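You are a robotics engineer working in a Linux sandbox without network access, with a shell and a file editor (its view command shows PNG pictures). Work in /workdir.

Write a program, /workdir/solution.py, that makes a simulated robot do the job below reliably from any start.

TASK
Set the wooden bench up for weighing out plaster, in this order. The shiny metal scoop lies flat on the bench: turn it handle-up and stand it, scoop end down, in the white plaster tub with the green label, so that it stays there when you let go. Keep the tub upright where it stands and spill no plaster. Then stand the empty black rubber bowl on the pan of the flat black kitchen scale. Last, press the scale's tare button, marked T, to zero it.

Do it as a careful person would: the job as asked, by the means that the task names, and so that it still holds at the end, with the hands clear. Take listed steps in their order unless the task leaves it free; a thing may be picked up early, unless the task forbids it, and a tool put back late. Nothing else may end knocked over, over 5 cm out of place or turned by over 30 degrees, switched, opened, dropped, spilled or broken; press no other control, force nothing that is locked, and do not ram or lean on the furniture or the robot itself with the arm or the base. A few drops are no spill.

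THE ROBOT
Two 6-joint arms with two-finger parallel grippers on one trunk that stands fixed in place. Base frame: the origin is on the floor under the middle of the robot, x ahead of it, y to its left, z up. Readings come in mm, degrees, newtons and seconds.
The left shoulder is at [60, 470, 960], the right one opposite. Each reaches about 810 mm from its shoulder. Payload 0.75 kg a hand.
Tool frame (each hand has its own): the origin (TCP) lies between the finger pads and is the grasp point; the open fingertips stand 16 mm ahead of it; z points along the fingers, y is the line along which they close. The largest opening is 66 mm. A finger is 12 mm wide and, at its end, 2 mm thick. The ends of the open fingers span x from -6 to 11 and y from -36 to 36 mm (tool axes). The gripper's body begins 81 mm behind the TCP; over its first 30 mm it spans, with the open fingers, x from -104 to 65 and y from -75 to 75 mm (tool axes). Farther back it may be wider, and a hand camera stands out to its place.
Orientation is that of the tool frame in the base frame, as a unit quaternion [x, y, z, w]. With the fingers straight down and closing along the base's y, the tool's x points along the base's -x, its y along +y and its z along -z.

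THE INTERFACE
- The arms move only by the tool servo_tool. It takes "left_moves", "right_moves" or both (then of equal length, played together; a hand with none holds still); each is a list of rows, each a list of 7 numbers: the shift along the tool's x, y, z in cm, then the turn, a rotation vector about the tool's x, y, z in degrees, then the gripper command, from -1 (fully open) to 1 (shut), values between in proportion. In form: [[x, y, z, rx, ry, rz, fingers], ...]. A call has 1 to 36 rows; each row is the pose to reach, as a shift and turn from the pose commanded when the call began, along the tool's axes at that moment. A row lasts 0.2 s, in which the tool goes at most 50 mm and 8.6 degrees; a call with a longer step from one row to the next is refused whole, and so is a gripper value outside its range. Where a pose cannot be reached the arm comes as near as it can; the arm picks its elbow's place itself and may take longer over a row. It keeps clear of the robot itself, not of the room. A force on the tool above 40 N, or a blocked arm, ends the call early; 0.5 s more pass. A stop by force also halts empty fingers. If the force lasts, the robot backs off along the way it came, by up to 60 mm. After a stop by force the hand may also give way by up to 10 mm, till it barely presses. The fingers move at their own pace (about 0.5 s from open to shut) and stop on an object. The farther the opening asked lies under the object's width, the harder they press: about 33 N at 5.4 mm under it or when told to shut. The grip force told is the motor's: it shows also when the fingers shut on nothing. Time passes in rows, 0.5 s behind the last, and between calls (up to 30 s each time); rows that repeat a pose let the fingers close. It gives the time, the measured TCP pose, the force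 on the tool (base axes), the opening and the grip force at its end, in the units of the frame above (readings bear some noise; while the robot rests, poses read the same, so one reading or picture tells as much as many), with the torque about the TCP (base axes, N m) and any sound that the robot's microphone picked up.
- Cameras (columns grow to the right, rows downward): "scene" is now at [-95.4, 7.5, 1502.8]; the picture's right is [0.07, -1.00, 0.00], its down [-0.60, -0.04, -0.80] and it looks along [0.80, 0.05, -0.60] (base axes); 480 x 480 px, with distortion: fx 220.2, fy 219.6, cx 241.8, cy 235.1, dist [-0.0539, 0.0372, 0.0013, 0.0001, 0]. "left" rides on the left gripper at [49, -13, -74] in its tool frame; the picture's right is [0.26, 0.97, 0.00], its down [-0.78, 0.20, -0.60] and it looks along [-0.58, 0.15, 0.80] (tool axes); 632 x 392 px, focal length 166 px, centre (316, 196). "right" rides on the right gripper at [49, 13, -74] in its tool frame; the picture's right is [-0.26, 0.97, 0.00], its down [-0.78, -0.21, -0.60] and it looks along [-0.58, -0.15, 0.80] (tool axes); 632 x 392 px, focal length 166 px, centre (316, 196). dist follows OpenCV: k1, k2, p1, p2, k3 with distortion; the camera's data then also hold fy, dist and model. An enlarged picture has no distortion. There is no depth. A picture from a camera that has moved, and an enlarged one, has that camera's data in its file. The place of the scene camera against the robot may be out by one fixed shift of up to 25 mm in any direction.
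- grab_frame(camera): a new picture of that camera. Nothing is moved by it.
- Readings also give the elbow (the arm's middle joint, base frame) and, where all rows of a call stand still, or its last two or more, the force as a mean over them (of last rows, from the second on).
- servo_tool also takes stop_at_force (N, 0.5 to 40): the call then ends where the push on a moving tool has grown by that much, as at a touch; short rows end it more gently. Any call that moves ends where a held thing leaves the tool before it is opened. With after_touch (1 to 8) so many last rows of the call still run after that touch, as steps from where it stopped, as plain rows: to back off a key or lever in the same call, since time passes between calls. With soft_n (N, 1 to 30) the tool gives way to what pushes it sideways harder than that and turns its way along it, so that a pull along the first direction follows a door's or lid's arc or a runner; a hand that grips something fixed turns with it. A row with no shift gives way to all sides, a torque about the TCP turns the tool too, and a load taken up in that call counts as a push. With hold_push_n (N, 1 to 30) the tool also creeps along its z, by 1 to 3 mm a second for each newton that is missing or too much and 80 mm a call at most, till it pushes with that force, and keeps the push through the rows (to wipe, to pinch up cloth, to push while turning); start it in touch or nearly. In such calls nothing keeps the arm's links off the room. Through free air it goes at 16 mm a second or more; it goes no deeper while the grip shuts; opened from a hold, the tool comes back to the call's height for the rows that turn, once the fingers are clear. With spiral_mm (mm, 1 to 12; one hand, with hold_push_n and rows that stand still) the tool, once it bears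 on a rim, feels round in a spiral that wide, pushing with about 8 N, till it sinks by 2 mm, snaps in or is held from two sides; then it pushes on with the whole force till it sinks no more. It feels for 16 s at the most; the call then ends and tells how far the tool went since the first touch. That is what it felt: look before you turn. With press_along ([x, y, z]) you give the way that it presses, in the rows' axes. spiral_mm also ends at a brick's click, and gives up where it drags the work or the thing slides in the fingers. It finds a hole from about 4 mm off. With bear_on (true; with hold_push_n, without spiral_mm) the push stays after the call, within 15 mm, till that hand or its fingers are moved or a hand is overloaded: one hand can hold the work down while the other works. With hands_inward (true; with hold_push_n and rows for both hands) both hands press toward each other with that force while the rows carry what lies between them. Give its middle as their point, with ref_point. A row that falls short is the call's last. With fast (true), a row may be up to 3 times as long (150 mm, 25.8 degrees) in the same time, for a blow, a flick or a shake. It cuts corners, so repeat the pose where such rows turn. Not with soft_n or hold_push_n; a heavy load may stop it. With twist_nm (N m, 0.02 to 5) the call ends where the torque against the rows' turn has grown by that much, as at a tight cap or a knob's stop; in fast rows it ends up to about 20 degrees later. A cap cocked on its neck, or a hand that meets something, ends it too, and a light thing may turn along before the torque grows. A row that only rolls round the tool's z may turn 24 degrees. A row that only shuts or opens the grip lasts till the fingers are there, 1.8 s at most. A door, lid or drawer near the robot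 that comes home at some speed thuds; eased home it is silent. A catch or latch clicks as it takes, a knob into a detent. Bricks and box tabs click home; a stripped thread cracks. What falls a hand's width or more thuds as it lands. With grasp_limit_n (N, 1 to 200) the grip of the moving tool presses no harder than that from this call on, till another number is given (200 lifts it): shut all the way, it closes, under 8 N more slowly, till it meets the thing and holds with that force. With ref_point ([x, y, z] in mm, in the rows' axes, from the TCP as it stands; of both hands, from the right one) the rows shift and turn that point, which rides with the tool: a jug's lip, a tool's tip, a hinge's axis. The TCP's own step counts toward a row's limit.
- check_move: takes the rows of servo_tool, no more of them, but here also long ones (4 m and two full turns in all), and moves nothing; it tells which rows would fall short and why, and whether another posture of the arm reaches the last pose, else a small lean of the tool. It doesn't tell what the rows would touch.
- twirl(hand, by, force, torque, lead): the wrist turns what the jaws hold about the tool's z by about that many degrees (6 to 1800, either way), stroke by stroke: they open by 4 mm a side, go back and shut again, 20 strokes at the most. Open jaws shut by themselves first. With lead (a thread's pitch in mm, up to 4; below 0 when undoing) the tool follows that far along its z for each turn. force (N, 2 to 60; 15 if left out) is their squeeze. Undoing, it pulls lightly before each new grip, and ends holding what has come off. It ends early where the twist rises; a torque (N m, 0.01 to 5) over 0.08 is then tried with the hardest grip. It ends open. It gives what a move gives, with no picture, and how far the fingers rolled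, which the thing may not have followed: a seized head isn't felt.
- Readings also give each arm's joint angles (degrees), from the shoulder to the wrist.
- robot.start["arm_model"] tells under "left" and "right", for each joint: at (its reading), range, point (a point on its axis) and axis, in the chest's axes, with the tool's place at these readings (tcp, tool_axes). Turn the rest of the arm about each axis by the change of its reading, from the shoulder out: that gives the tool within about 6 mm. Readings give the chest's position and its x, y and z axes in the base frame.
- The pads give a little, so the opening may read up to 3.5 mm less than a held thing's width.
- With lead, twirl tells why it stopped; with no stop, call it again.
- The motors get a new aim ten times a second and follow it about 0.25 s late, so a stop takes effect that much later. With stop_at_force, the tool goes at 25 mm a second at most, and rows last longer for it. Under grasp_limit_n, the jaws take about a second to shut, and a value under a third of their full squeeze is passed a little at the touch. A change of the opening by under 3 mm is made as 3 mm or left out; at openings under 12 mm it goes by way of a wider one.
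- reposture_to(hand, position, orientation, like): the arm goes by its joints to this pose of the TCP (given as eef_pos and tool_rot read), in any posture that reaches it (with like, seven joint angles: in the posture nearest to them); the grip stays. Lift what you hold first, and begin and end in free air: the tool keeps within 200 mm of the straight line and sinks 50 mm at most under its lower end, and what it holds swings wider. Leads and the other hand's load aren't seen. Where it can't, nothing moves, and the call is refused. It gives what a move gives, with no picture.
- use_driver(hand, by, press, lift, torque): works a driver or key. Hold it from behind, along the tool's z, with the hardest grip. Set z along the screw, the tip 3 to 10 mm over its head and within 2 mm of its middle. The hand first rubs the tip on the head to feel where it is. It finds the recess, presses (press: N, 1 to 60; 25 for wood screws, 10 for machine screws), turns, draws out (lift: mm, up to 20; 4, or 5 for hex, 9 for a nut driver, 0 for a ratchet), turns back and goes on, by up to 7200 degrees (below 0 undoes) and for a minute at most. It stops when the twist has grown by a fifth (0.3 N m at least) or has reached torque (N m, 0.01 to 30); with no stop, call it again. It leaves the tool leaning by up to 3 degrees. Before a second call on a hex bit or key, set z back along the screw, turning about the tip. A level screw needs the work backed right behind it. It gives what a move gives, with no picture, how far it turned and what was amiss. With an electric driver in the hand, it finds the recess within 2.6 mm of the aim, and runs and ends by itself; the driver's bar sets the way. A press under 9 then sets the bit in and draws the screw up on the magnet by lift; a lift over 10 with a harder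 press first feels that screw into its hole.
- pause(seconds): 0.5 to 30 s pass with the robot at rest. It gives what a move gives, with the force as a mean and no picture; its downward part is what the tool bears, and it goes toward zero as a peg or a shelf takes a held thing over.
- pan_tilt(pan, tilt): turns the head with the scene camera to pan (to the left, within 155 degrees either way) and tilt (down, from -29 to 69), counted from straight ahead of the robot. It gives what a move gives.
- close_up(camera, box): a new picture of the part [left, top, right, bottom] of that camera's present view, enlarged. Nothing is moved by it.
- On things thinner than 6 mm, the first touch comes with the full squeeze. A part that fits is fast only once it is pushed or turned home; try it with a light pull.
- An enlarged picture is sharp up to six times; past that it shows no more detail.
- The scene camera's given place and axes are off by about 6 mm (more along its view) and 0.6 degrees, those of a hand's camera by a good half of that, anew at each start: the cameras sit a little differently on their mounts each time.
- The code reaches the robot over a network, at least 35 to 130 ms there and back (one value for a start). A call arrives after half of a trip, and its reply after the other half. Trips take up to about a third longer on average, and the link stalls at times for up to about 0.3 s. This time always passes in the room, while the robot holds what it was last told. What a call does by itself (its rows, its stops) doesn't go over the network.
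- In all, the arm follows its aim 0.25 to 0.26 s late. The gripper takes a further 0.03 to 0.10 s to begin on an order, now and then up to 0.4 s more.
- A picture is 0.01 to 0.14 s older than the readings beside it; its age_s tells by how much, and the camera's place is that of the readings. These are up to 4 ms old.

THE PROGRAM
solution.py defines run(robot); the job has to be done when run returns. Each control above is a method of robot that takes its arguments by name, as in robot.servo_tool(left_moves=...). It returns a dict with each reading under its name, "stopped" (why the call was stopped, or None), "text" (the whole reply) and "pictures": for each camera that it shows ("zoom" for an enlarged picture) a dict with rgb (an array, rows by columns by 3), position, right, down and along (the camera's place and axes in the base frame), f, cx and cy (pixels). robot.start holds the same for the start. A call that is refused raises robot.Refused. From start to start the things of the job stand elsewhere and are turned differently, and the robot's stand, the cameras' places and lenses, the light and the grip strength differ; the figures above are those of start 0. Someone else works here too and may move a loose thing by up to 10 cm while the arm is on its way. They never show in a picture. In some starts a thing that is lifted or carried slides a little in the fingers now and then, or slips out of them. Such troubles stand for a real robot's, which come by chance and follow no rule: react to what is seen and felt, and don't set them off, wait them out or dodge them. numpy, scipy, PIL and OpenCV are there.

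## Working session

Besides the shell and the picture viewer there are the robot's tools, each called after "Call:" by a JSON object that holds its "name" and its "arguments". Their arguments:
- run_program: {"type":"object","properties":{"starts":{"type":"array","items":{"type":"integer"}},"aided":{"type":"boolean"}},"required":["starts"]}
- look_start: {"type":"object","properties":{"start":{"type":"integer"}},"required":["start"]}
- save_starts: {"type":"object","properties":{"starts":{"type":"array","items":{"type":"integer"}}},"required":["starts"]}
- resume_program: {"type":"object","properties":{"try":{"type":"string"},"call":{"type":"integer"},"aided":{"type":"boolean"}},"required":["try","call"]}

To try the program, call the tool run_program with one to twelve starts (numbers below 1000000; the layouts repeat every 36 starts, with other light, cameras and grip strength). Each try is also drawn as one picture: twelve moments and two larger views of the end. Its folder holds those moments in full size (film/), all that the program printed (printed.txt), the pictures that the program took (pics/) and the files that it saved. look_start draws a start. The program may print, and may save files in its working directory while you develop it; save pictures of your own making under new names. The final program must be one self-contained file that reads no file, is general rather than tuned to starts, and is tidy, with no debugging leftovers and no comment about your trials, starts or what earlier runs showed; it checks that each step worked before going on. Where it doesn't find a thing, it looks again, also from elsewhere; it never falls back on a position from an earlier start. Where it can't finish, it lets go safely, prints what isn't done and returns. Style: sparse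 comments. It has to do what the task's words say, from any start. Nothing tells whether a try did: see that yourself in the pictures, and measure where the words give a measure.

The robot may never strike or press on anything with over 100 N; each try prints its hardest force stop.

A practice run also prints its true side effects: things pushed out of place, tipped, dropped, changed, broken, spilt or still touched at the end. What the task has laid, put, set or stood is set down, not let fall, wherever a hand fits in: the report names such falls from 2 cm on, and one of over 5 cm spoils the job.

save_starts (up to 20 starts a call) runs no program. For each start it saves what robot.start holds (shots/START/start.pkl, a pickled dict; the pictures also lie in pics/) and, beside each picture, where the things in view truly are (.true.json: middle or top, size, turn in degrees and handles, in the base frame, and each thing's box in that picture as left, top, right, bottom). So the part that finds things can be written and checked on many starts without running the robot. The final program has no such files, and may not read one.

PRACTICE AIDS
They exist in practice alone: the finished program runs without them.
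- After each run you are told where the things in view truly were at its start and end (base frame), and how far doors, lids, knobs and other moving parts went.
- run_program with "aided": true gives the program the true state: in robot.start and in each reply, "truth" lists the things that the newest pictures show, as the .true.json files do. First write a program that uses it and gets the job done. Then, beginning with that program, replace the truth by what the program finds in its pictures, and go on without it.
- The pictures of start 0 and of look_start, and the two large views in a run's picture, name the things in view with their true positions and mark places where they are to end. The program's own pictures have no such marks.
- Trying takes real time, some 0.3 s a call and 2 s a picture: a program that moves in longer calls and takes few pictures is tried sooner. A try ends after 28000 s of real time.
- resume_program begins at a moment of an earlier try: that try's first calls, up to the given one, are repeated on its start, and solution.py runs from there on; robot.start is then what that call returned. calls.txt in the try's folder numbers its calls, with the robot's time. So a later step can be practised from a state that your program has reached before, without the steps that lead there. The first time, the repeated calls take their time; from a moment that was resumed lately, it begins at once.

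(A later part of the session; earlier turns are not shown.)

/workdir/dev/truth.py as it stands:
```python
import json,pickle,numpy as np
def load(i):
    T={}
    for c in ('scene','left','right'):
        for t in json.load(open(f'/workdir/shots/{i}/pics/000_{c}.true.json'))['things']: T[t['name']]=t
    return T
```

```bash
cd /workdir/dev && cat p2_vision.py && cat lib.py && cat t7.py
```

```text
# ---------------------------------------------------------------- vision

def tone_map(rgb):
    """Greyness (wood has the least), lightness and redness, in steps that tell things apart."""
    red, green, blue = np.log(cv2.GaussianBlur(rgb.astype(np.float32), None, 0.6) + 12).transpose(2, 0, 1)
    return np.dstack([(blue - green) / 0.13, (red + green + blue) / 1.5, (red - green) / 0.13])


@dataclass
class View:
    """One picture, in which things are found by the contrast across their outlines."""
    picture: dict
    camera: Pose
    hidden: list
    before: "View" = None
    maps: dict = field(default_factory=dict)

    def behind(self, parts):
        return replace(self, hidden=self.hidden + list(parts))

    def aligned(self, seen, pose):
        """The view with its camera moved so that what was seen lies at the pose."""
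        move = pose @ seen.inverse()
        return replace(self, camera=move @ self.camera, hidden=[move(part) for part in self.hidden])

    def project(self, points):
        local = (points - self.camera.p) @ self.camera.R
        xy = local[..., :2] / np.maximum(local[..., 2:], 5)
        if "dist" in self.picture:
            k1, k2 = self.picture["dist"][:2]
            r2 = (xy ** 2).sum(-1, keepdims=True)
            xy = xy * (1 + k1 * r2 + k2 * r2 ** 2)
        return xy * self.picture["f"] + [self.picture["cx"], self.picture["cy"]]

    def box(self, points):
        size, uv = np.array(self.picture["rgb"].shape[1::-1]), self.project(points)
        low = np.clip(uv.min(0), 0, size - 20)
        return [int(v) for v in (*low, *np.clip(uv.max(0), low + 20, size))]

    def shows(self, points):
        uv = self.project(points)
        within = (uv > 2) & (uv < np.array(self.picture["rgb"].shape[1::-1]) - 3)
        return within.all(-1) & ~self.covered(points, self.hidden)

    def covered(self, points, parts):
        """Which of the points lie, in the picture, within any of the convex parts."""
        uv, within = self.project(points), np.zeros(len(points), bool)
        for part in parts:
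            corners = cv2.convexHull(self.project(part).astype(np.float32))[:, 0]
            sides, spokes = np.roll(corners, -1, 0) - corners, uv[:, None] - corners
            within |= (sides[:, 0] * spokes[..., 1] >= sides[:, 1] * spokes[..., 0]).all(1)
        return within

    def tones(self, points, blur):
        """Greyness, lightness and newness at these points, smoothed over blur mm."""
        if not self.maps:
            tones = tone_map(self.picture["rgb"])
            change = np.zeros_like(tones)
            if self.before is not None:
                change = cv2.GaussianBlur(tones - tone_map(self.before.picture["rgb"]), None, 0.8)
                change -= np.median(change, axis=(0, 1))
            self.maps["sharp"] = np.dstack([tones[..., :2], 2 * np.tanh((change ** 2).sum(-1))])
        depth = (points.reshape(-1, 3)[::7].mean(0) - self.camera.p) @ self.camera.R[:, 2]
        level = int(np.clip(round(2 * np.log2(blur * self.picture["f"] / max(depth, 60))), -2, 8))
        if level not in self.maps:
            self.maps[level] = cv2.GaussianBlur(self.maps["sharp"], None, 2 ** (level / 2))
        uv = self.project(points).astype(np.float32).reshape(-1, points.shape[-2], 2)
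        tones = cv2.remap(self.maps[level], uv, None, cv2.INTER_LINEAR, borderMode=cv2.BORDER_REPLICATE)
        return tones.reshape(points.shape)

    def outline(self, shape, pose, count):
        """Visible points on the outline and their outward directions in the thing's axes, and their share."""
        eye, placed, loops = pose.inverse()(self.camera.p), [pose(part) for part in shape.parts], []
        for part, uv in zip(shape.parts, map(self.project, placed)):
            order = cv2.convexHull(uv.astype(np.float32), returnPoints=False)[:, 0]
            corners = part[np.append(order, order[0])]
            lengths = np.linalg.norm(np.diff(unit(corners - eye), axis=0), axis=1)
            loops.append((corners, np.append(0, np.cumsum(lengths))))
        spacing, points, out = sum(marks[-1] for _, marks in loops) / count, [], []
        for corners, marks in loops:
            at = np.arange(spacing / 2, marks[-1], spacing)
            points.append(np.stack([np.interp(at, marks, column) for column in corners.T], -1))
            out.append(unit(np.cross(np.diff(corners, axis=0)[np.searchsorted(marks, at) - 1], points[-1] - eye)))
        points, out = np.vstack(points), np.vstack(out)
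        beside = pose(points + 1.5 * out)
        free = ~self.covered(beside, placed)
        seen = free & self.shows(beside)
        return points[seen], out[seen], seen.sum() / max(free.sum(), 1)

    def contrast(self, look, pose, reach=2.5, shifts=np.zeros((1, 3)), turns=np.eye(3), count=150):
        """How well the outline matches, up to 1, with the pose shifted and turned in its own axes."""
        p, R = pose(shifts)[:, None], (pose.R @ turns).swapaxes(-1, -2)
        score, weight = np.zeros(len(shifts)), 0.0
        for shape in look:
            points, out, share = self.outline(shape, pose, count * shape.weight)
            if len(points):
                inside, outside = (self.tones(p + (points + s * reach * out) @ R, 0.6 * reach) for s in (-1, 1))
                step = inside - outside
                match = (1 - shape.unlike) * np.tanh(step @ [shape.greyer, shape.lighter, shape.newer])
                match += shape.unlike * np.tanh(2 * np.abs(step[..., 1]))
                score += shape.weight * share * match.mean(-1)
                weight += shape.weight * share
        return score / max(weight, 0.3)


def fit(views, look, pose, spread, coarse=8.0):
    """Score and pose of the best match near the pose; spread is in mm and degrees, in the thing's axes."""
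    random = np.random.default_rng(0)
    spread = np.multiply(spread, [1, 1, 1, DEG, DEG, DEG])
    mean, scatter, now = np.zeros(6), np.eye(6), pose
    for reach in np.clip(np.geomspace(1.4 * coarse, 1.2, 14), 1.5, coarse):
        tries = random.multivariate_normal(mean, scatter, 400)
        turns = rot(mean[3:] * spread[3:]).T @ rot(tries[:, 3:] * spread[3:])
        shifts = ((tries - mean) * spread)[:, :3] @ pose.R.T @ now.R
        merit = np.mean([view.contrast(look, now, reach, shifts, turns) for view in views], 0)
        best = tries[np.argsort(merit - 0.02 * np.log1p(tries ** 2).sum(1))[-32:]]
        mean, scatter = best.mean(0), 0.3 * scatter + 0.9 * np.cov(best.T)
        now = pose @ Pose(mean[:3] * spread[:3], rot(mean[3:] * spread[3:]))
    return np.mean([view.contrast(look, now) for view in views]), now


def settle(view, lie, near, within, loose=False):
    """Fit a thing that lies near a pose. A hand's camera is loose: off in height and tilt as well."""
    tilt = 3.0 if loose else 0.0
    spread = [within, within, 2 * tilt, max(tilt, lie.rocking), tilt, 7.0 if lie.turns > 1 else 0.0]
    return fit([view], lie.look, lie.at(*near.p[:2], heading(near.R[:, 0])), spread, max(6.0, within / 2))


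def search(view, lie, low, high, loose=False):
    """Score and pose of the best match for a thing lying anywhere between two corners on the bench."""
    grid = np.array([(x, y, 0.0) for x in range(-55, 60, 10) for y in range(-55, 60, 10)])
    xs, ys = (np.arange(a + 60, b + 1, 120) for a, b in zip(low[:2], high[:2]))
    found = []
    for x, y, turn in itertools.product(xs, ys, range(lie.turns)):
        pose = lie.at(x, y, 2 * np.pi * turn / lie.turns)
        scores = view.contrast(lie.look, pose, 8.0, grid @ pose.R, count=60)
        found.append((scores.max(), pose.shifted(grid[scores.argmax()])))
    leads = []
    for _, pose in sorted(found, key=lambda entry: -entry[0]):
        if len(leads) < 4 and all(pose.apart(lead) > 40 or pose.angle_to(lead) > 40 * DEG for lead in leads):
            leads.append(pose)
    return max((settle(view, lie, lead, 10.0, loose) for lead in leads), key=lambda entry: entry[0])


def shows_zero(view, scale):
    """Whether the display holds one digit before its unit, and that digit is a ring."""
    step = 0.25
    right, down = np.meshgrid(np.arange(-27, 27, step), np.arange(-10, 10, step))
    light = view.tones(scale(DISPLAY + np.dstack([-down, -right, 0 * down])), 0.3)[..., 1]
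    ink = np.percentile(light, 85, axis=0) - light
    ink = np.maximum(ink, np.percentile(light, 85, axis=1, keepdims=True) - light)
    ink /= max(np.percentile(ink, 98), 0.2)
    stats = cv2.connectedComponentsWithStats((ink > 0.5).astype(np.uint8))[2][1:]
    glyphs = sorted(tuple(row[:4]) for row in stats if row[4] * step ** 2 > 6)
    if len(glyphs) != 2 or not 6 < glyphs[0][2] * step < 13:
        return False
    x, y, w, h = glyphs[0]
    waist = ink[y + 2 * h // 5:y + 3 * h // 5, x:x + w].mean(0)
    return min(waist[:w // 3].max(), waist[-w // 3:].max()) > waist[w // 2] + 0.3


import pickle,sys,time,glob,os
for _f in ('p0_head','p1_things','p2_vision','p3_arm','p4_plan'):
    try: exec(open(f'/workdir/dev/{_f}.py').read())
    except Exception as e: print('skip',_f,e)
np.set_printoptions(precision=1,suppress=True,linewidth=200)
RUNS=['006_start0','007_start1','007_start5','007_start7','008_start2','008_start3','008_start4','008_start11','008_start12','008_start15']
def recs(rn,*tags):
    for r in pickle.load(open(f'/workdir/runs/{rn}/rec.pkl','rb')):
        if not tags or r['tag'] in tags or r['tag']+':'+r['cam'] in tags:
            r['pic']['rgb']=cv2.imdecode(r['pic']['png'],1); r['run']=rn
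            yield r
def mk(pic,hidden=(),before=None,shift=0):
    return View(pic,Pose(np.add(pic['position'],shift),np.array([pic[a] for a in('right','down','along')],float).T),list(hidden),before)
def tpose(r,n):
    T=r['truth'] if 'truth' in r else r
    if n=='scale': p=T['kitchen scale pan']['top']; return Pose(np.array([p[0]-18,p[1],880.]))
    t=T[{'scoop':'flour scoop','tub':'plaster tub','bowl':'rubber bowl'}[n]]
    if n=='scoop':
        R=rot_z(t['yaw']*DEG); return Pose(np.array(t['handles'][0])-R@[3.5,0,0],R)
    return Pose(np.array([*t['centre'][:2],t['centre'][2]-(50 if n=='tub' else 30)]))
def draw(v,items,label='',crop=None,S=None,img=None):
    im=v.picture['rgb'][...,::-1].copy() if img is None else img; k=2; im=cv2.resize(im,None,fx=k,fy=k,interpolation=cv2.INTER_CUBIC); allp=[]
    for thing,pose,col in items:
        for sh in thing:
            P,N,_=v.outline(sh,pose,110*sh.weight)
            for u in v.project(pose(P)): cv2.circle(im,tuple(((u+.5)*k).astype(int)),2,col,-1); allp.append(u*k)
    if crop and allp:
        a=np.array(allp); c=(a.min(0)+a.max(0))/2; h=max(20,(a.max(0)-a.min(0)).max()/2*crop)
        M=np.array([[1,0,h-c[0]],[0,1,h-c[1]]]); im=cv2.warpAffine(im,M,(int(2*h),int(2*h)))
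    if S: im=cv2.resize(im,(int(S*im.shape[1]/im.shape[0]),S),interpolation=cv2.INTER_AREA)
    cv2.putText(im,label,(3,13),0,0.42,(0,255,255),1); return im
def sheet(ims,cols,out='/workdir/m.png'):
    H=max(i.shape[0] for i in ims); W=max(i.shape[1] for i in ims)
    rows=(len(ims)+cols-1)//cols; M=np.zeros((rows*H,cols*W,3),np.uint8)
    for k,i in enumerate(ims): M[k//cols*H:k//cols*H+i.shape[0],k%cols*W:k%cols*W+i.shape[1]]=i
    cv2.imwrite(out,M)
def fing(pose,w):
    hp=hand_points(w)[:12]; return [pose(np.vstack([f,f*[1,0,1]+[0,np.sign(f[0,1])*w/2,0]])) for f in (hp[0::2],hp[1::2])]
def tool(r,side): a=r['arms'][side]; return Pose(a[0],a[1]),a[2]
exec(open('/workdir/dev/lib.py').read())
for rn in RUNS[int(sys.argv[1])::2]:
  for r in recs(rn,'survey_z',*(['end_z'] if rn=='008_start12' else [])):
    v=mk(r['pic']); line=rn; 
    for n in LIES:
        for lie in LIES[n]:
            t0=time.time(); s,p=search(v,lie,(440,-540),(790,540)); t=tpose(r,n)
            line+=f" | {n} {s:.2f} {(p.p-t.p)[:2].round()} {wrap(heading(p.R[:,0])-heading(t.R[:,0]))/DEG:.0f}"
            if n=='scoop':
                v2=v.behind([p(x) for x in [SCOOP_HULL*1.15]]); s2,p2=search(v2,lie,(440,-540),(790,540)); line+=f" next {s2:.2f}"
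        if n!='scoop': v=v.behind([p(x) for x in LIES[n][0].look[0].parts[:1]])
    print(line,round(time.time()-t0,1),flush=True)
```

```bash
cd /workdir/dev && cat p3_arm.py && cat p4_old.py
```

```text
# ---------------------------------------------------------------- arms

UPPER_ARM, FOREARM, HAND = 305.9, 300.0, 200.0
JOINT_ZERO = np.array([0, 11.3, -11.3, 0, 0, 0]) * DEG
JOINT_LOW = np.array([-170, -60, 0, -168, -100, -170]) * DEG
JOINT_HIGH = np.array([170, 78, 150, 168, 121, 170]) * DEG
# Friction and weight leave each joint this far off its command, by the way it last turned.
LAG_RISING = np.array([-0.15, 0.15, 0.0, -0.2, 0.0, -0.2]) * DEG
LAG_FALLING = np.array([0.15, 2.0, 0.95, 0.3, 0.45, 0.17]) * DEG
WIDEST = 66.0


def hand_points(opening):
    """Points on the hull of the hand in tool axes; the first four are the fingertips."""
    w = opening / 2
    points = [(x, s * (w + out), z)
              for out, z, xs in ((2, 16, (-6, 11)), (20, -20, (-12, 16)), (42, -52, (-18, 20)))
              for x in xs for s in (-1, 1)]
    points += [(x, y, z) for x in (-40, 0, 40) for y in (-75, -38, 0, 38, 75) for z in (-81, -115)]
    points += [(x, y, z) for x in (-104, -72, 65) for y in (-35, 0, 35) for z in (-81, -115)]
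    points += [(55, -15, -62), (55, 15, -62)]
    points += [(45 * np.cos(a), 45 * np.sin(a), z) for a in np.arange(8) * 45 * DEG for z in (-160, -215)]
    return np.array(points, float)


def clearance(points, posts):
    """Least distance of each set of points from the bench and from posts (x, y, radius, top)."""
    gap = points[..., 2] - BENCH_Z
    for x, y, radius, top in posts:
        side = np.hypot(points[..., 0] - x, points[..., 1] - y) - radius
        over = points[..., 2] - top
        outside = np.hypot(np.maximum(side, 0), np.maximum(over, 0))
        gap = np.minimum(gap, outside + np.minimum(np.maximum(side, over), 0))
    return gap.min(-1)


class Arm:
    """One arm, moved along joint paths with the lag of its soft joints fed forward."""

    def __init__(self, robot, side):
        self.robot, self.side = robot, side
        start = robot.start
        self.shoulder = np.add(start["chest position"], start["arm_model"][side]["point"][1])
        self.signs = np.array([-1, 1, 1, -1, 1, -1]) if side == "left" else np.ones(6)
        self.read(start)
        self.aim = self.pose
        self.aim_known = False
        self.rising = np.zeros(6, bool)
        self.extra_lag = np.zeros(6)
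        self.opening = WIDEST

    def read(self, reply):
        side = self.side
        self.reply = reply
        self.pose = Pose(np.array(reply[side + "_eef_pos"], float),
                         Rotation.from_quat(reply[side + "_tool_rot"]).as_matrix())
        self.q = np.delete(reply[side + "_joint angles"], 2) * self.signs * DEG + JOINT_ZERO
        self.width = reply[side + "_width"]

    def forward(self, q):
        upper = rot_z(q[..., 0]) @ rot_y(q[..., 1])
        fore = upper @ rot_y(q[..., 2])
        tool = fore @ rot_z(q[..., 3]) @ rot_y(q[..., 4]) @ rot_z(q[..., 5])
        return self.shoulder + UPPER_ARM * upper[..., 2] + FOREARM * fore[..., 2] + HAND * tool[..., 2], tool

    def stretch(self, pose):
        return np.linalg.norm(pose.backed(HAND).p - self.shoulder)

    def joints(self, pose, near=None):
        """Elbow-up joint angles, with the wrist bent forward or as near to `near` as can be."""
        wrist = pose.backed(HAND).p - self.shoulder
        span = min(np.linalg.norm(wrist), UPPER_ARM + FOREARM - 1.5)
        yaw, slope = heading(wrist), np.arccos(unit(wrist)[2])
        inner, outer = (np.arccos((a * a + span * span - b * b) / (2 * a * span))
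                        for a, b in ((UPPER_ARM, FOREARM), (FOREARM, UPPER_ARM)))
        m = (rot_z(yaw) @ rot_y(slope + outer)).T @ pose.R
        q = np.array([yaw, slope - inner, inner + outer, np.arctan2(m[1, 2], m[0, 2]),
                      np.arccos(np.clip(m[2, 2], -1, 1)), np.arctan2(m[2, 1], -m[2, 0])])
        if near is None:
            return q
        options = [near + wrap(c - near) for c in (q, q * [1, 1, 1, 1, -1, 1] + [0, 0, 0, np.pi, 0, np.pi])]
        return min(options, key=lambda c: np.abs(c - near).sum())

    def strain(self, *poses):
        """How awkward these poses are to pass through in turn: 0 if easy, inf if out of reach."""
        cost, q = 0.0, None
        for pose in poses:
            q, stretch = self.joints(pose, q), self.stretch(pose)
            margin = np.minimum(q - JOINT_LOW, JOINT_HIGH - q)[3:].min()
            if stretch > 598 or margin < 0:
                return np.inf
            cost = max(cost, max(0, (stretch - 565) / 15) ** 2 + max(0, 2 - margin / (7 * DEG)) ** 2
                       + max(0, 4 - abs(q[4]) / (7 * DEG)) ** 2)
        return cost

    def follow(self, path, step=30.0, turn=6.0, free=True, **options):
        """Run along the joint path. False if a force ended the move early."""
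        begin, commands = self.q, []
        for before, q in zip([begin, *path], path):
            self.rising = np.where(np.abs(q - before) > 0.03 * DEG, q > before, self.rising)
            lag = np.where(self.rising, LAG_RISING, LAG_FALLING)
            commands.append(q - lag - self.extra_lag * np.exp(-np.abs(q - begin) / (10 * DEG)))
        poses = [self.aim]
        for p, R in zip(*self.forward(np.array(commands))):
            last = poses[-1]
            spin = rotvec(last.R.T @ R)
            n = int(max(np.linalg.norm(p - last.p) / step, np.linalg.norm(spin) / (turn * DEG))) + 1
            poses += [Pose(last.p + (p - last.p) * k / n, last.R @ rot(spin * k / n)) for k in range(1, n + 1)]
        poses = poses[1:] + poses[-1:]
        for i in range(0, len(poses), 28):
            if not self.send(poses[i:i + 28], **options):
                return False
        if free:
            found = np.clip(self.q - commands[-1] - lag, -0.8 * DEG, 0.8 * DEG) * [1, 1, 1, 0, 1, 0]
            self.extra_lag = np.where(np.abs(self.q - begin) > 0.2 * DEG, found, self.extra_lag)
        return True

    def send(self, poses, **options):
        back = self.aim.inverse()
        grip = 1 - 2 * self.opening / WIDEST
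        rows = [[*(step.p / 10), *(rotvec(step.R) / DEG), grip] for step in (back @ pose for pose in poses)]
        self.read(self.robot.servo_tool(**{self.side + "_moves": np.array(rows).tolist()}, **options))
        if self.reply["stopped"]:
            self.aim, self.aim_known = self.pose, False
            return False
        self.aim = poses[-1]
        return True

    def reposture(self, q):
        """Go to these joints by an absolute move, after which the commanded pose is known."""
        p, R = self.forward(q)
        like = np.insert((q - JOINT_ZERO) * self.signs / DEG, 2, 0)
        self.read(self.robot.reposture_to(hand=self.side, position=p.tolist(), like=like.tolist(),
                                          orientation=Rotation.from_matrix(R).as_quat().tolist()))
        self.aim, self.aim_known = Pose(p, R), not self.reply["stopped"]
        self.extra_lag = np.zeros(6)

    def fingers(self, opening, **options):
        self.opening = opening
        self.send([self.aim] * 3, **options)

    def line(self, goal, step=20.0, **options):
        begin, spin = self.pose, rotvec(self.pose.R.T @ goal.R)
        n = int(max(np.linalg.norm(goal.p - begin.p) / (0.8 * step), np.linalg.norm(spin) / (4 * DEG))) + 1
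        path = [self.q]
        for k in range(1, n + 1):
            between = Pose(begin.p + (goal.p - begin.p) * k / n, begin.R @ rot(spin * k / n))
            path.append(self.joints(between, path[-1]))
        return self.follow(path[1:], **options)

    def reach(self, goal, within=3.0):
        """Go straight to the goal and work off what the joints fall short by."""
        for _ in range(3):
            self.line(goal)
            if np.linalg.norm(self.pose.p - goal.p) < within:
                break

    def feel(self, goal, beyond, step=6.0, lag=7.0):
        """Creep to the goal and on, till the soft arm lags behind. Tells if it met something."""
        way = unit(goal.p - self.pose.p)
        length = np.linalg.norm(goal.p - self.pose.p)
        for along in np.arange(step - length, beyond + step / 2, step):
            target = goal.shifted(along * way)
            moved = self.follow([self.joints(target, self.q)], step=4.0, free=False)
            print('      feel', round(along), target.p - self.pose.p, self.reply[self.side + "_force"])
            if not moved or (target.p - self.pose.p) @ way > lag:
                return True
        return False

    def travel(self, goal, posts, load=None):
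        """Swing over to the goal, arching as high as it takes to clear the posts."""
        if not self.aim_known:
            self.reposture(self.q)
        points = hand_points(self.width)
        if load is not None:
            points = np.vstack([points, load])
        q = self.joints(goal)
        for _ in range(3):
            if self.follow(self.arch(q, posts, points)) and np.abs(self.q - q).max() < 25 * DEG:
                return
            self.reposture(self.q)
        raise Failed(f"the {self.side} arm is held up on its way")

    def arch(self, goal, posts, points):
        def path(n, raised, folded):
            t = np.linspace(0, 1, n + 1)[:, None]
            bump = np.sin(np.pi * t) * np.array([0, -raised, folded, 0, 0, 0])
            return self.q + (goal - self.q) * t * t * (3 - 2 * t) + bump

        def cost(shape):
            p, R = self.forward(path(24, *shape))
            swept = p[:, None] + points @ R.transpose(0, 2, 1)
            gaps = clearance(swept, posts)
            wanted = np.minimum(45, np.minimum(gaps[0] + 4 * np.arange(25), gaps[-1] + 4 * np.arange(25)[::-1]))
            beyond = swept[..., 0].max() - swept[[0, -1], :, 0].max()
            return max(0, (wanted - gaps).max()) + 0.3 * max(0, beyond) + (shape[0] + abs(shape[1])) / (8 * DEG)

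        shape = min(itertools.product(np.arange(0, 50, 5) * DEG, np.arange(-20, 41, 10) * DEG), key=cost)
        p, R = self.forward(path(24, *shape))
        pace = max(np.linalg.norm(np.diff(p, axis=0), axis=1).max() / 28,
                   np.linalg.norm(rotvec(R[:-1].transpose(0, 2, 1) @ R[1:]), axis=1).max() / (5.5 * DEG))
        return path(int(24 * pace) + 2, *shape)[1:]


# ---------------------------------------------------------------- grasp planning

HANDLE_GRIP = np.array([62.0, 0.0, 25.0])
SCOOP_HULL = np.array([(x, y, z) for x in (-60, -20, 21) for y, z in ((-37, 41), (37, 41), (-25, 3), (25, 3))]
                      + [(-110, 0, 10), (-95, -25, 15), (-95, 25, 15), (110, 0, 25)], float)
SCOOP_TIP = np.array([-110.0, 0.0, 10.0])
SCOOP_UPRIGHT = rot_y(-98 * DEG)
TUB_HEIGHT, BOWL_HEIGHT, RIM_RADIUS, SCALE_HEIGHT = 100.0, 60.0, 60.0, 18.0
BOWL_HULL = np.array([(r * np.cos(a), r * np.sin(a), z) for a in np.arange(10) * 36 * DEG
                      for r, z in ((52, 0), (RIM_RADIUS, BOWL_HEIGHT))])
PAN = np.array([18.0, 0.0, SCALE_HEIGHT])
BUTTON = np.array([-86.0, -55.0, SCALE_HEIGHT + 3])


def crowding(poses, points, posts, wanted=25.0):
    """A cost for coming nearer than wanted to the bench or the posts."""
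    gap = min(clearance(pose(points), posts) for pose in poses)
    return np.inf if gap < 4 else max(0, (wanted - gap) / 7) ** 2


def scoop_in_tub(tub, yaw, height):
    """The upright scoop with its tip at this height over the middle of the tub's foot."""
    R = rot_z(yaw) @ SCOOP_UPRIGHT
    return Pose(tub.p + rot_z(yaw) @ [12, 0, height] - R @ SCOOP_TIP, R)


def plan_standing(arm, tub, held, posts):
    """Cost and yaw of the best way to stand the scoop in the tub; held is the scoop in tool axes."""
    best, grip = (np.inf, 0.0), held.inverse()
    outward = heading(tub.p - arm.shoulder)
    twist = heading((SCOOP_UPRIGHT @ grip.R)[:, 2])
    for swing in np.arange(-50, 31, 5) * DEG:
        yaw = outward + swing - twist
        over, down = (scoop_in_tub(tub, yaw, height) @ grip for height in (TUB_HEIGHT + 15, 5))
        cost = arm.strain(over, down) + abs(swing + 25 * DEG) / (20 * DEG)
        if cost < best[0]:
            best = min(best, (cost + crowding([down], hand_points(50), posts), yaw))
    return best


def handle_grip(pitch, lean):
    """The tool in the scoop's axes, pitched toward the scoop end and leaning about the handle."""
    R = rot([lean, 0, 0]) @ pointing(0.0, -pitch)
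    return Pose(HANDLE_GRIP, R).backed(2 + 8 * abs(np.sin(lean)))


def handle_opening(lean):
    return float(np.interp(abs(lean), [0, 35 * DEG], [56, 36]))


def grip_cost(arm, scoop, pitch, lean, posts):
    grip = scoop @ handle_grip(pitch, lean)
    cost = arm.strain(grip, grip.backed(50)) + (lean / (14 * DEG)) ** 2
    if np.isfinite(cost):
        cost += crowding([grip, grip.backed(25), grip.backed(50)], hand_points(handle_opening(lean))[8:], posts)
    return cost


def plan_scoop(arm, scoop, tub, posts):
    """Cost, pitch and lean of the best grip from which the scoop can go straight into the tub."""
    best = (np.inf, 0.0, 0.0)
    for pitch in np.arange(0, 36, 5) * DEG:
        standing = plan_standing(arm, tub, handle_grip(pitch, 0.0).inverse(), posts)[0]
        standing += abs(pitch - 20 * DEG) / (20 * DEG)
        for lean in np.arange(-25, 26, 5) * DEG:
            if standing < best[0]:
                best = min(best, (standing + grip_cost(arm, scoop, pitch, lean, posts), pitch, lean))
    return best


def plan_any_grip(arm, scoop, posts):
    return min((grip_cost(arm, scoop, pitch, lean, posts) + (pitch / (25 * DEG)) ** 2, pitch, lean)
               for pitch in np.arange(-50, 41, 5) * DEG for lean in np.arange(-40, 41, 5) * DEG)


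def plan_laying(arm, scoop, held, tub, posts, is_bare):
    """A bare place to lay the scoop down in, from which it can go straight into the tub."""
    options = []
    for x, y, yaw in itertools.product(range(520, 621, 25), range(-150, 151, 50), np.arange(-180, 180, 20) * DEG):
        place = Pose(np.array([x, scoop.p[1] + y, scoop.p[2]]), rot_z(yaw))
        tool = place @ held.inverse()
        cost = arm.strain(tool, tool.backed(50))
        if cost < 4 and is_bare(place(SCOOP_HULL)):
            cost += crowding([tool], hand_points(50)[8:], posts, 35)
            cost += crowding([place.shifted(50 * UP)], SCOOP_HULL, posts, 50)
            cost += abs(wrap(yaw - heading(scoop.R[:, 0]))) / (90 * DEG) + np.linalg.norm(place.p - scoop.p) / 150
            options.append((cost + grip_cost(arm, place, 10 * DEG, 0.0, posts), len(options), place))
    for cost, _, place in sorted(options)[:5]:
        if np.isfinite(cost + plan_scoop(arm, place, tub, posts)[0]):
            return place
    raise Failed("no place to lay the scoop down for a better grip")


def rim_grip(azimuth, swing, lean):
    """The tool on the bowl's wall, swung along the wall and leaning out from it."""
    out = rot_z(azimuth)[:, 0]
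    down = -np.cos(lean) * UP - np.sin(lean) * out
    across = np.cos(lean) * out - np.sin(lean) * UP
    along = rot(across * swing) @ down
    return Pose(54 * out + (BOWL_HEIGHT - 14) * UP, frame(across, along))


def plan_setting(arm, scale, held, posts):
    """Cost and tool pose of the best way to stand the held bowl on the pan."""
    best = (np.inf, 0, None)
    for i in range(24):
        tool = Pose(scale(PAN), rot_z(i * 15 * DEG)) @ held.inverse()
        cost = arm.strain(tool, tool.shifted(35 * UP), tool.backed(50)) + (arm.joints(tool)[5] / (150 * DEG)) ** 2
        if cost < best[0]:
            best = min(best, (cost + crowding([tool, tool.backed(50)], hand_points(45)[4:], posts, 30), i, tool))
    return best[0], best[2]


def plan_bowl(arm, bowl, scale, posts):
    """The best grip on the bowl's wall, in the bowl's axes."""
    options = []
    for azimuth, swing, lean, flip in itertools.product(
            np.arange(0, 360, 10) * DEG, np.arange(-55, 56, 5) * DEG, (6 * DEG, 12 * DEG, 18 * DEG), (0.0, np.pi)):
        grip = rim_grip(azimuth, swing, lean) @ Pose(np.zeros(3), rot_z(flip))
        tool = bowl @ grip
        if arm.stretch(tool) < 598 and tool.R[2, 0] < 0.2:
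            cost = arm.strain(tool, tool.backed(60)) + (swing / (25 * DEG)) ** 2 + ((lean - 6 * DEG) / (8 * DEG)) ** 2
            cost += (arm.joints(tool)[5] / (150 * DEG)) ** 2
            options.append((cost, len(options), grip))
    best = (np.inf, 0, None)
    for cost, i, grip in sorted(options):
        if cost >= best[0]:
            break
        tool = bowl @ grip
        cost += crowding([tool, tool.backed(60)], hand_points(45)[4:], posts, 30)
        if cost < best[0]:
            best = min(best, (cost + plan_setting(arm, scale, grip.inverse(), posts)[0], i, grip))
    if best[2] is None:
        raise Failed("the bowl is out of reach")
    return best[2]


def plan_press(arm, scale, posts):
    """The tool with its shut fingertips on the tare button."""
    button = scale(BUTTON)
    options = []
    for tilt, roll in itertools.product(np.arange(0, 41, 5) * DEG, np.arange(-60, 61, 30) * DEG):
        R = pointing(heading(button - arm.shoulder), tilt) @ rot_z(roll)
        tool = Pose(button - R @ [2.5, 0, 16], R)
        cost = arm.strain(tool, tool.shifted(70 * UP)) + (tilt / (10 * DEG)) ** 2 + abs(roll)
        options.append((cost + crowding([tool], hand_points(0)[4:], posts), len(options), tool))
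    cost, _, tool = min(options)
    if not np.isfinite(cost):
        raise Failed("the tare button is out of reach")
    return tool
```

```bash
cd /workdir/dev && cat aided.py && cat t_plan.py && cat show.py
```

```text
import pickle
REC=[]
np.set_printoptions(precision=1,suppress=True,linewidth=200)
def project(c,P):
    P=np.asarray(P,float)-c['position']; z=np.maximum(P@c['along'],5); x=P@c['right']/z; y=P@c['down']/z
    if 'dist' in c:
        k1,k2,p1,p2,k3=c['dist']; r2=x*x+y*y; g=1+k1*r2+k2*r2**2+k3*r2**3
        x,y=x*g+2*p1*x*y+p2*(r2+2*x*x),y*g+p1*(r2+2*y*y)+2*p2*x*y
    return np.stack([c['f']*x+c['cx'],c.get('fy',c['f'])*y+c['cy']],-1)
class Job:
    def __init__(s,robot):
        s.robot=robot; s.L=Arm(robot,'left'); s.R=Arm(robot,'right'); s.T={}; s.note(robot.start)
    def note(s,r):
        for t in r.get('truth',[]): s.T[t['name']]=t
    def rec(s,tag,name,pic,r):
        s.note(r); p=dict(pic); p['png']=cv2.imencode('.png',p.pop('rgb'))[1]
        REC.append(dict(tag=tag,cam=name,pic=p,truth=dict(s.T),held=(s.held.p,s.held.R) if hasattr(s,'held') else None,arms={a.side:(a.pose.p,a.pose.R,a.width,a.q) for a in (s.L,s.R)}))
        pickle.dump(REC,open('rec.pkl','wb'))
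    def snap(s,tag,name):
        r=s.robot.grab_frame(camera=name); c=r['pictures'][name]; s.rec(tag,name,c,r); return c
    def zoom(s,tag,name,c,P,m):
        P=np.asarray(P,float).reshape(-1,3)
        P=np.vstack([P+d for d in m*np.array([[1,0,0],[-1,0,0],[0,1,0],[0,-1,0]])])
        uv=project(c,P); h,w=c['rgb'].shape[:2]
        lo=np.clip(uv.min(0),0,[w-10,h-10]); hi=np.clip(uv.max(0),lo+10,[w,h])
        r=s.robot.close_up(camera=name,box=[int(lo[0]),int(lo[1]),int(hi[0]),int(hi[1])]); s.rec(tag+'_z',name,r['pictures']['zoom'],r)
    def pose(s,n):
        if n=='scale':
            p=s.T['kitchen scale pan']['top']; return Pose(np.array([p[0]-18,p[1],880.]))
        t=s.T[{'scoop':'flour scoop','tub':'plaster tub','bowl':'rubber bowl'}[n]]
        return Pose(np.array([*t['centre'][:2],880.]),rot_z(t['yaw']*DEG if n=='scoop' else 0.))
    def say(s,tag,a,goal=None):
        r=a.reply
        print(tag,a.side,'t',r['clock'],'p',a.pose.p,'err',None if goal is None else (a.pose.p-goal.p,rotvec(a.pose.R@goal.R.T)/DEG),'w',a.width,r[a.side+'_grasp_force'],'F',r[a.side+'_force'],(r['stopped'] or '')[:70],[l for l in r['text'].split('\n') if 'sound' in l or 'hear' in l])
    def tr(s,n):
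        t=s.T[n]; print('   truth',n,t.get('centre'),t.get('yaw'),t.get('tilt'),t.get('foot_top_z'),t.get('handles'),t.get('now'))
    def posts(s):
        return [(*s.pose('tub').p[:2],60,980),(*s.pose('bowl').p[:2],60,940)]
    def park(s,a,posts):
        a.travel(Pose(np.array([250,640 if a.side=='left' else -640,1150.]),pointing(0.,0.)),posts)
    def pick(s,a,b):
        L=s.L; sc=s.pose('scoop'); g=sc@handle_grip(a,b)
        looks=[g.backed(bk).shifted(-f*sc.R[:,0]+up*UP) for bk in (90,70,110) for f in (70,40,0) for up in (0,)]
        look=min(enumerate(looks),key=lambda e:L.strain(e[1])+e[0]*0.7+crowding([e[1]],hand_points(66),s.posts(),40))[1]
        L.opening=66; L.travel(look,s.posts()); s.say('look',L,look)
        c=s.snap('scoop_look','left'); s.zoom('scoop_look','left',c,sc(SCOOP_HULL),35)
        sc=s.pose('scoop'); g=sc@handle_grip(a,b)
        L.opening=handle_opening(b); L.reach(g.backed(45)); s.say('hover',L,g.backed(45))
        c=s.snap('scoop_hover','left'); s.zoom('scoop_hover','left',c,sc(SCOOP_HULL),20)
        sc=s.pose('scoop'); g=sc@handle_grip(a,b)
        L.reach(g); s.say('grip',L,g); s.snap('scoop_at','left')
        L.fingers(0); s.say('shut',L); s.snap('scoop_shut','left'); s.tr('flour scoop')
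        held=L.pose.inverse()@sc
        up=g.backed(40).shifted(25*UP)
        if L.stretch(up)>597: up=g.backed(55)
        L.line(up); s.say('lift',L,up); s.snap('scoop_lift','left'); s.zoom('scoop_lift','scene',s.c,(L.pose@held)(SCOOP_HULL),50); s.tr('flour scoop')
        return held
    def run(s):
        robot,L,R=s.robot,s.L,s.R
        for a in (L,R):
            a.reposture(a.joints(Pose(np.array([250,640 if a.side=='left' else -640,1150.]),pointing(0.,0.))))
        robot.pan_tilt(pan=0,tilt=42); s.c=c=s.snap('survey','scene')
        s.zoom('survey','scene',c,[[440,-520,880],[440,560,880],[800,0,1000]],0)
        for n,m in (('scoop',140),('tub',110),('bowl',110),('scale',150)):
            s.zoom('s_'+n,'scene',c,[s.pose(n).p,s.pose(n).p+[0,0,60]],m)
        tub=s.pose('tub')
        cost,a,b=plan_scoop(L,s.pose('scoop'),tub,s.posts()); print('plan',cost,a/DEG,b/DEG)
        if cost>9:
            cost,a,b=plan_any_grip(L,s.pose('scoop'),s.posts()); print('any',cost,a/DEG,b/DEG)
            held=s.pick(a,b)
            pl=plan_laying(L,s.pose('scoop'),held,tub,s.posts(),lambda P:P[:,0].min()>480); t=pl@held.inverse()
            L.travel(t.shifted(45*UP),s.posts(),held(SCOOP_HULL)); L.line(t.shifted(25*UP)); s.snap('scoop_carry','left')
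            L.feel(t,25); s.say('laid',L,t)
            L.fingers(handle_opening(b)); L.line(L.pose.backed(70)); s.snap('scoop_laid','left'); s.tr('flour scoop')
            cost,a,b=plan_scoop(L,s.pose('scoop'),tub,s.posts()); print('plan',cost,a/DEG,b/DEG)
        held=s.pick(a,b); grip=held.inverse(); s.held=held
        cost,yaw=plan_standing(L,tub,held,s.posts())
        over=scoop_in_tub(tub,yaw,125)@grip
        near=over.backed(70)
        L.travel(near,s.posts(),held(SCOOP_HULL)); s.say('near',L,near)
        d=unit((tub.p-R.shoulder)*[1,1,0]); w=Pose(tub.p-d*230+260*UP,pointing(heading(d),60*DEG))
        R.travel(w,s.posts()); s.say('watch',R,w)
        for tag,goal in (('near',None),('over',over)):
            if goal is not None:
                tub=s.pose('tub'); goal=scoop_in_tub(tub,yaw,120)@grip; L.reach(goal); s.say(tag,L,goal)
            P=np.vstack([(L.pose@held)(SCOOP_HULL),tub.p])
            s.snap(tag,'left'); s.zoom(tag,'scene',c,P,70); k=s.snap(tag,'right'); s.zoom(tag,'right',k,P,70); s.tr('flour scoop'); print('   expect',(L.pose@held)([[0,0,21],[65,0,25]]))
        tub=s.pose('tub')
        L.feel(scoop_in_tub(tub,yaw,80)@grip,0,step=10); L.line(scoop_in_tub(tub,yaw,30)@grip)
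        goal=scoop_in_tub(tub,yaw,4)@grip
        L.feel(goal,25); s.say('down',L,goal); print('   tip',(L.pose@held)([-110,0,10]))
        s.snap('down','left'); s.zoom('down','scene',c,P,70); s.snap('down','right'); s.tr('flour scoop'); s.tr('plaster tub')
        L.fingers(30); s.snap('open','right'); s.tr('flour scoop')
        L.fingers(66); L.line(L.pose.backed(90).shifted(20*UP)); s.say('back',L)
        s.snap('stood','left'); s.zoom('stood','scene',c,P,70); s.snap('stood','right'); s.tr('flour scoop'); s.tr('plaster tub')
        tall=[(*s.pose('tub').p[:2],75,1110)]
        s.park(L,tall)
        s.zoom('stood2','scene',c,P,70)
        bowl,scale=s.pose('bowl'),s.pose('scale')
        g=plan_bowl(R,bowl,scale,tall); t=bowl@g
        look=t.backed(90); R.travel(look,tall+s.posts()); s.say('look',R,look)
        k=s.snap('bowl_look','right'); s.zoom('bowl_look','right',k,bowl(BOWL_HULL),35)
        bowl=s.pose('bowl'); t=bowl@g
        R.opening=45; R.reach(t.backed(50)); s.snap('bowl_hover','right')
        bowl=s.pose('bowl'); t=bowl@g
        R.reach(t); s.say('grip',R,t); s.snap('bowl_at','right')
        R.fingers(0); s.say('shut',R); s.snap('bowl_shut','right'); s.tr('rubber bowl')
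        held=R.pose.inverse()@bowl
        R.line(t.backed(30).shifted(30*UP)); s.say('lift',R); s.snap('bowl_lift','right'); s.tr('rubber bowl')
        s.zoom('bowl_lift','scene',c,(R.pose@held)(BOWL_HULL),60)
        cost,t=plan_setting(R,scale,held,tall)
        R.travel(t.shifted(35*UP),tall+[(*scale.p[:2],130,900)],held(BOWL_HULL)); R.reach(t.shifted(25*UP)); s.say('overpan',R,t.shifted(25*UP))
        s.snap('bowl_over','right'); s.zoom('bowl_over','scene',c,scale.p,150); s.tr('rubber bowl')
        R.feel(t,25); s.say('set',R,t); s.snap('bowl_down','right'); s.tr('rubber bowl')
        R.fingers(45); R.line(R.pose.backed(70)); s.snap('bowl_set','right'); s.tr('rubber bowl')
        posts=tall+[(*s.pose('bowl').p[:2],60,958)]
        t=plan_press(R,s.pose('scale'),posts)
        look=t.shifted(70*UP+[25,0,0]); R.opening=66
        R.travel(look,posts); k=s.snap('tare_look','right'); s.zoom('tare_look','right',k,scale([[-86,-55,18],[-86,30,18]]),40)
        R.opening=0; R.reach(t.shifted(35*UP)); R.reach(t.shifted(15*UP)); s.say('hover',R,t.shifted(15*UP))
        k=s.snap('tare_hover','right'); s.zoom('tare_hover','right',k,scale([[-86,-55,18],[-86,30,18]]),40)
        for f in range(-5,50,5):
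            R.follow([R.joints(t.shifted(-f*UP),R.q)],free=False); s.say('press %d'%f,R,t)
            if 'click' in R.reply['text']: break
        s.snap('tare_press','right'); s.tr('kitchen scale tare button')
        R.line(t.shifted(25*UP)); s.snap('tare_after','right')
        R.line(t.shifted(90*UP)); s.park(R,posts)
        s.zoom('end_scale','scene',c,scale.p,150); s.zoom('end','scene',c,[[440,-520,880],[440,560,880],[800,0,1000]],0)
class Spy:
    def __init__(s,r): s.r=r; s.start=r.start; s.Refused=r.Refused
    def __getattr__(s,n):
        def f(**k):
            o=getattr(s.r,n)(**k)
            ex=[l for l in o['text'].split('\n') if not l.startswith(('clock','left','right','chest','head pan','taken')) and 'times; it' not in l]
            if ex: print('   NOTE',n,ex)
            return o
        return f
def run(robot):
    Job(Spy(robot)).run()
import pickle,time,sys
exec(open('p0_head.py').read()+open('p3_arm.py').read()+open('p4_plan.py').read())
from truth import load
class Rb: pass
def poses(T):
    f=lambda t,yaw:Pose(np.array([*t['centre'][:2],880.]),rot_z(yaw*DEG))
    sc=f(T['flour scoop'],T['flour scoop']['yaw']); tub=f(T['plaster tub'],0.); bowl=f(T['rubber bowl'],0.)
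    p=T['kitchen scale pan']['top']; scale=Pose(np.array([p[0]-18,p[1],880.]))
    return sc,tub,bowl,scale
np.set_printoptions(precision=0,suppress=True)
for i in range(36):
    r=Rb(); r.start=pickle.load(open(f'../shots/{i}/start.pkl','rb'))
    L=Arm(r,'left'); R=Arm(r,'right')
    if i==0: print(L.forward(L.q)[0]-L.pose.p,R.forward(R.q)[0]-R.pose.p, (L.joints(L.pose)-L.q)/DEG)
    sc,tub,bowl,scale=poses(load(i))
    pt=(*tub.p[:2],60,980); pb=(*bowl.p[:2],60,940)
    t0=time.time()
    c,a,b=plan_scoop(L,sc,tub,[pt,pb]); o=f'{i} scoop {c:.1f} a{a/DEG:.0f} b{b/DEG:.0f} q{L.joints(sc@handle_grip(a,b))/DEG}'
    if c>9:
        c,a,b=plan_any_grip(L,sc,[pt,pb]); o+=f' ANY {c:.1f} a{a/DEG:.0f} b{b/DEG:.0f}'
        pl=plan_laying(L,sc,handle_grip(a,b).inverse(),tub,[pt,pb],lambda P:P[:,0].min()>465)
        c,a,b=plan_scoop(L,pl,tub,[pt,pb]); o+=f' lay {pl.p} {heading(pl.R[:,0])/DEG:.0f} -> {c:.1f} a{a/DEG:.0f} b{b/DEG:.0f}'
    c,yaw=plan_standing(L,tub,handle_grip(a,b).inverse(),[pt,pb]); o+=f' stand {c:.1f} {L.joints(scoop_in_tub(tub,yaw,115)@handle_grip(a,b))/DEG}'
    t1=time.time()
    ps=(*tub.p[:2],75,1110)
    g=plan_bowl(R,bowl,scale,[ps]); c,tool=plan_setting(R,scale,g.inverse(),[ps]); w=bowl@g
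    o+=f'\n    bowl az{heading(g.p)/DEG:.0f} tilt {np.arccos(-g.R[2,2])/DEG:.0f} lean {np.arcsin(abs(g.R[2,1]))/DEG:.0f} D{R.stretch(w):.0f} q{R.joints(w)/DEG} set {c:.1f} {R.joints(tool)/DEG} press {R.joints(plan_press(R,scale,[(*scale(PAN)[:2],60,958)]))/DEG} t {t1-t0:.1f} {time.time()-t1:.1f}'
    print(o)
import sys,pickle,cv2,numpy as np
run=sys.argv[1]; cols=int(sys.argv[2]); sc=float(sys.argv[3]); keys=sys.argv[4:]
ims=[]
for rn in run.split(','):
  R=pickle.load(open(f'/workdir/runs/{rn}/rec.pkl','rb'))
  for k in keys:
    for i,r in enumerate(R):
        if k==r['tag'] or k==r['tag']+':'+r['cam'] or k==str(i):
            im=cv2.imdecode(r['pic']['png'],1)[...,::-1].copy(); f=sc*392/im.shape[0]
            im=cv2.resize(im,None,fx=f,fy=f,interpolation=cv2.INTER_AREA)
            cv2.putText(im,f"{rn} {i} {r['tag']} {r['cam']}",(3,13),0,0.42,(0,255,255),1); ims.append(im)
H=max(i.shape[0] for i in ims); W=max(i.shape[1] for i in ims)
rows=(len(ims)+cols-1)//cols; M=np.zeros((rows*H,cols*W,3),np.uint8)
for k,i in enumerate(ims): M[k//cols*H:k//cols*H+i.shape[0],k%cols*W:k%cols*W+i.shape[1]]=i
cv2.imwrite('/workdir/m.png',M)
```

```bash
cd /workdir/dev && export OMP_NUM_THREADS=1 OPENBLAS_NUM_THREADS=1 && python show.py 006_start0,007_start1,007_start5,008_start2,008_start12,008_start15 3 1.2 survey_z; ls /workdir/shots | wc -l; ls /workdir/shots/0 /workdir/shots/0/pics; ls /workdir/runs
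```

```text
36
/workdir/shots/0:
pics
start.pkl

/workdir/shots/0/pics:
000_left.json
000_left.png
000_left.true.json
000_right.json
000_right.png
000_right.true.json
000_scene.json
000_scene.png
000_scene.true.json
003_start0
004_start0
005_start0
005_start1
006_start0
007_start1
007_start5
007_start7
008_start11
008_start12
008_start15
008_start2
008_start3
008_start4
```

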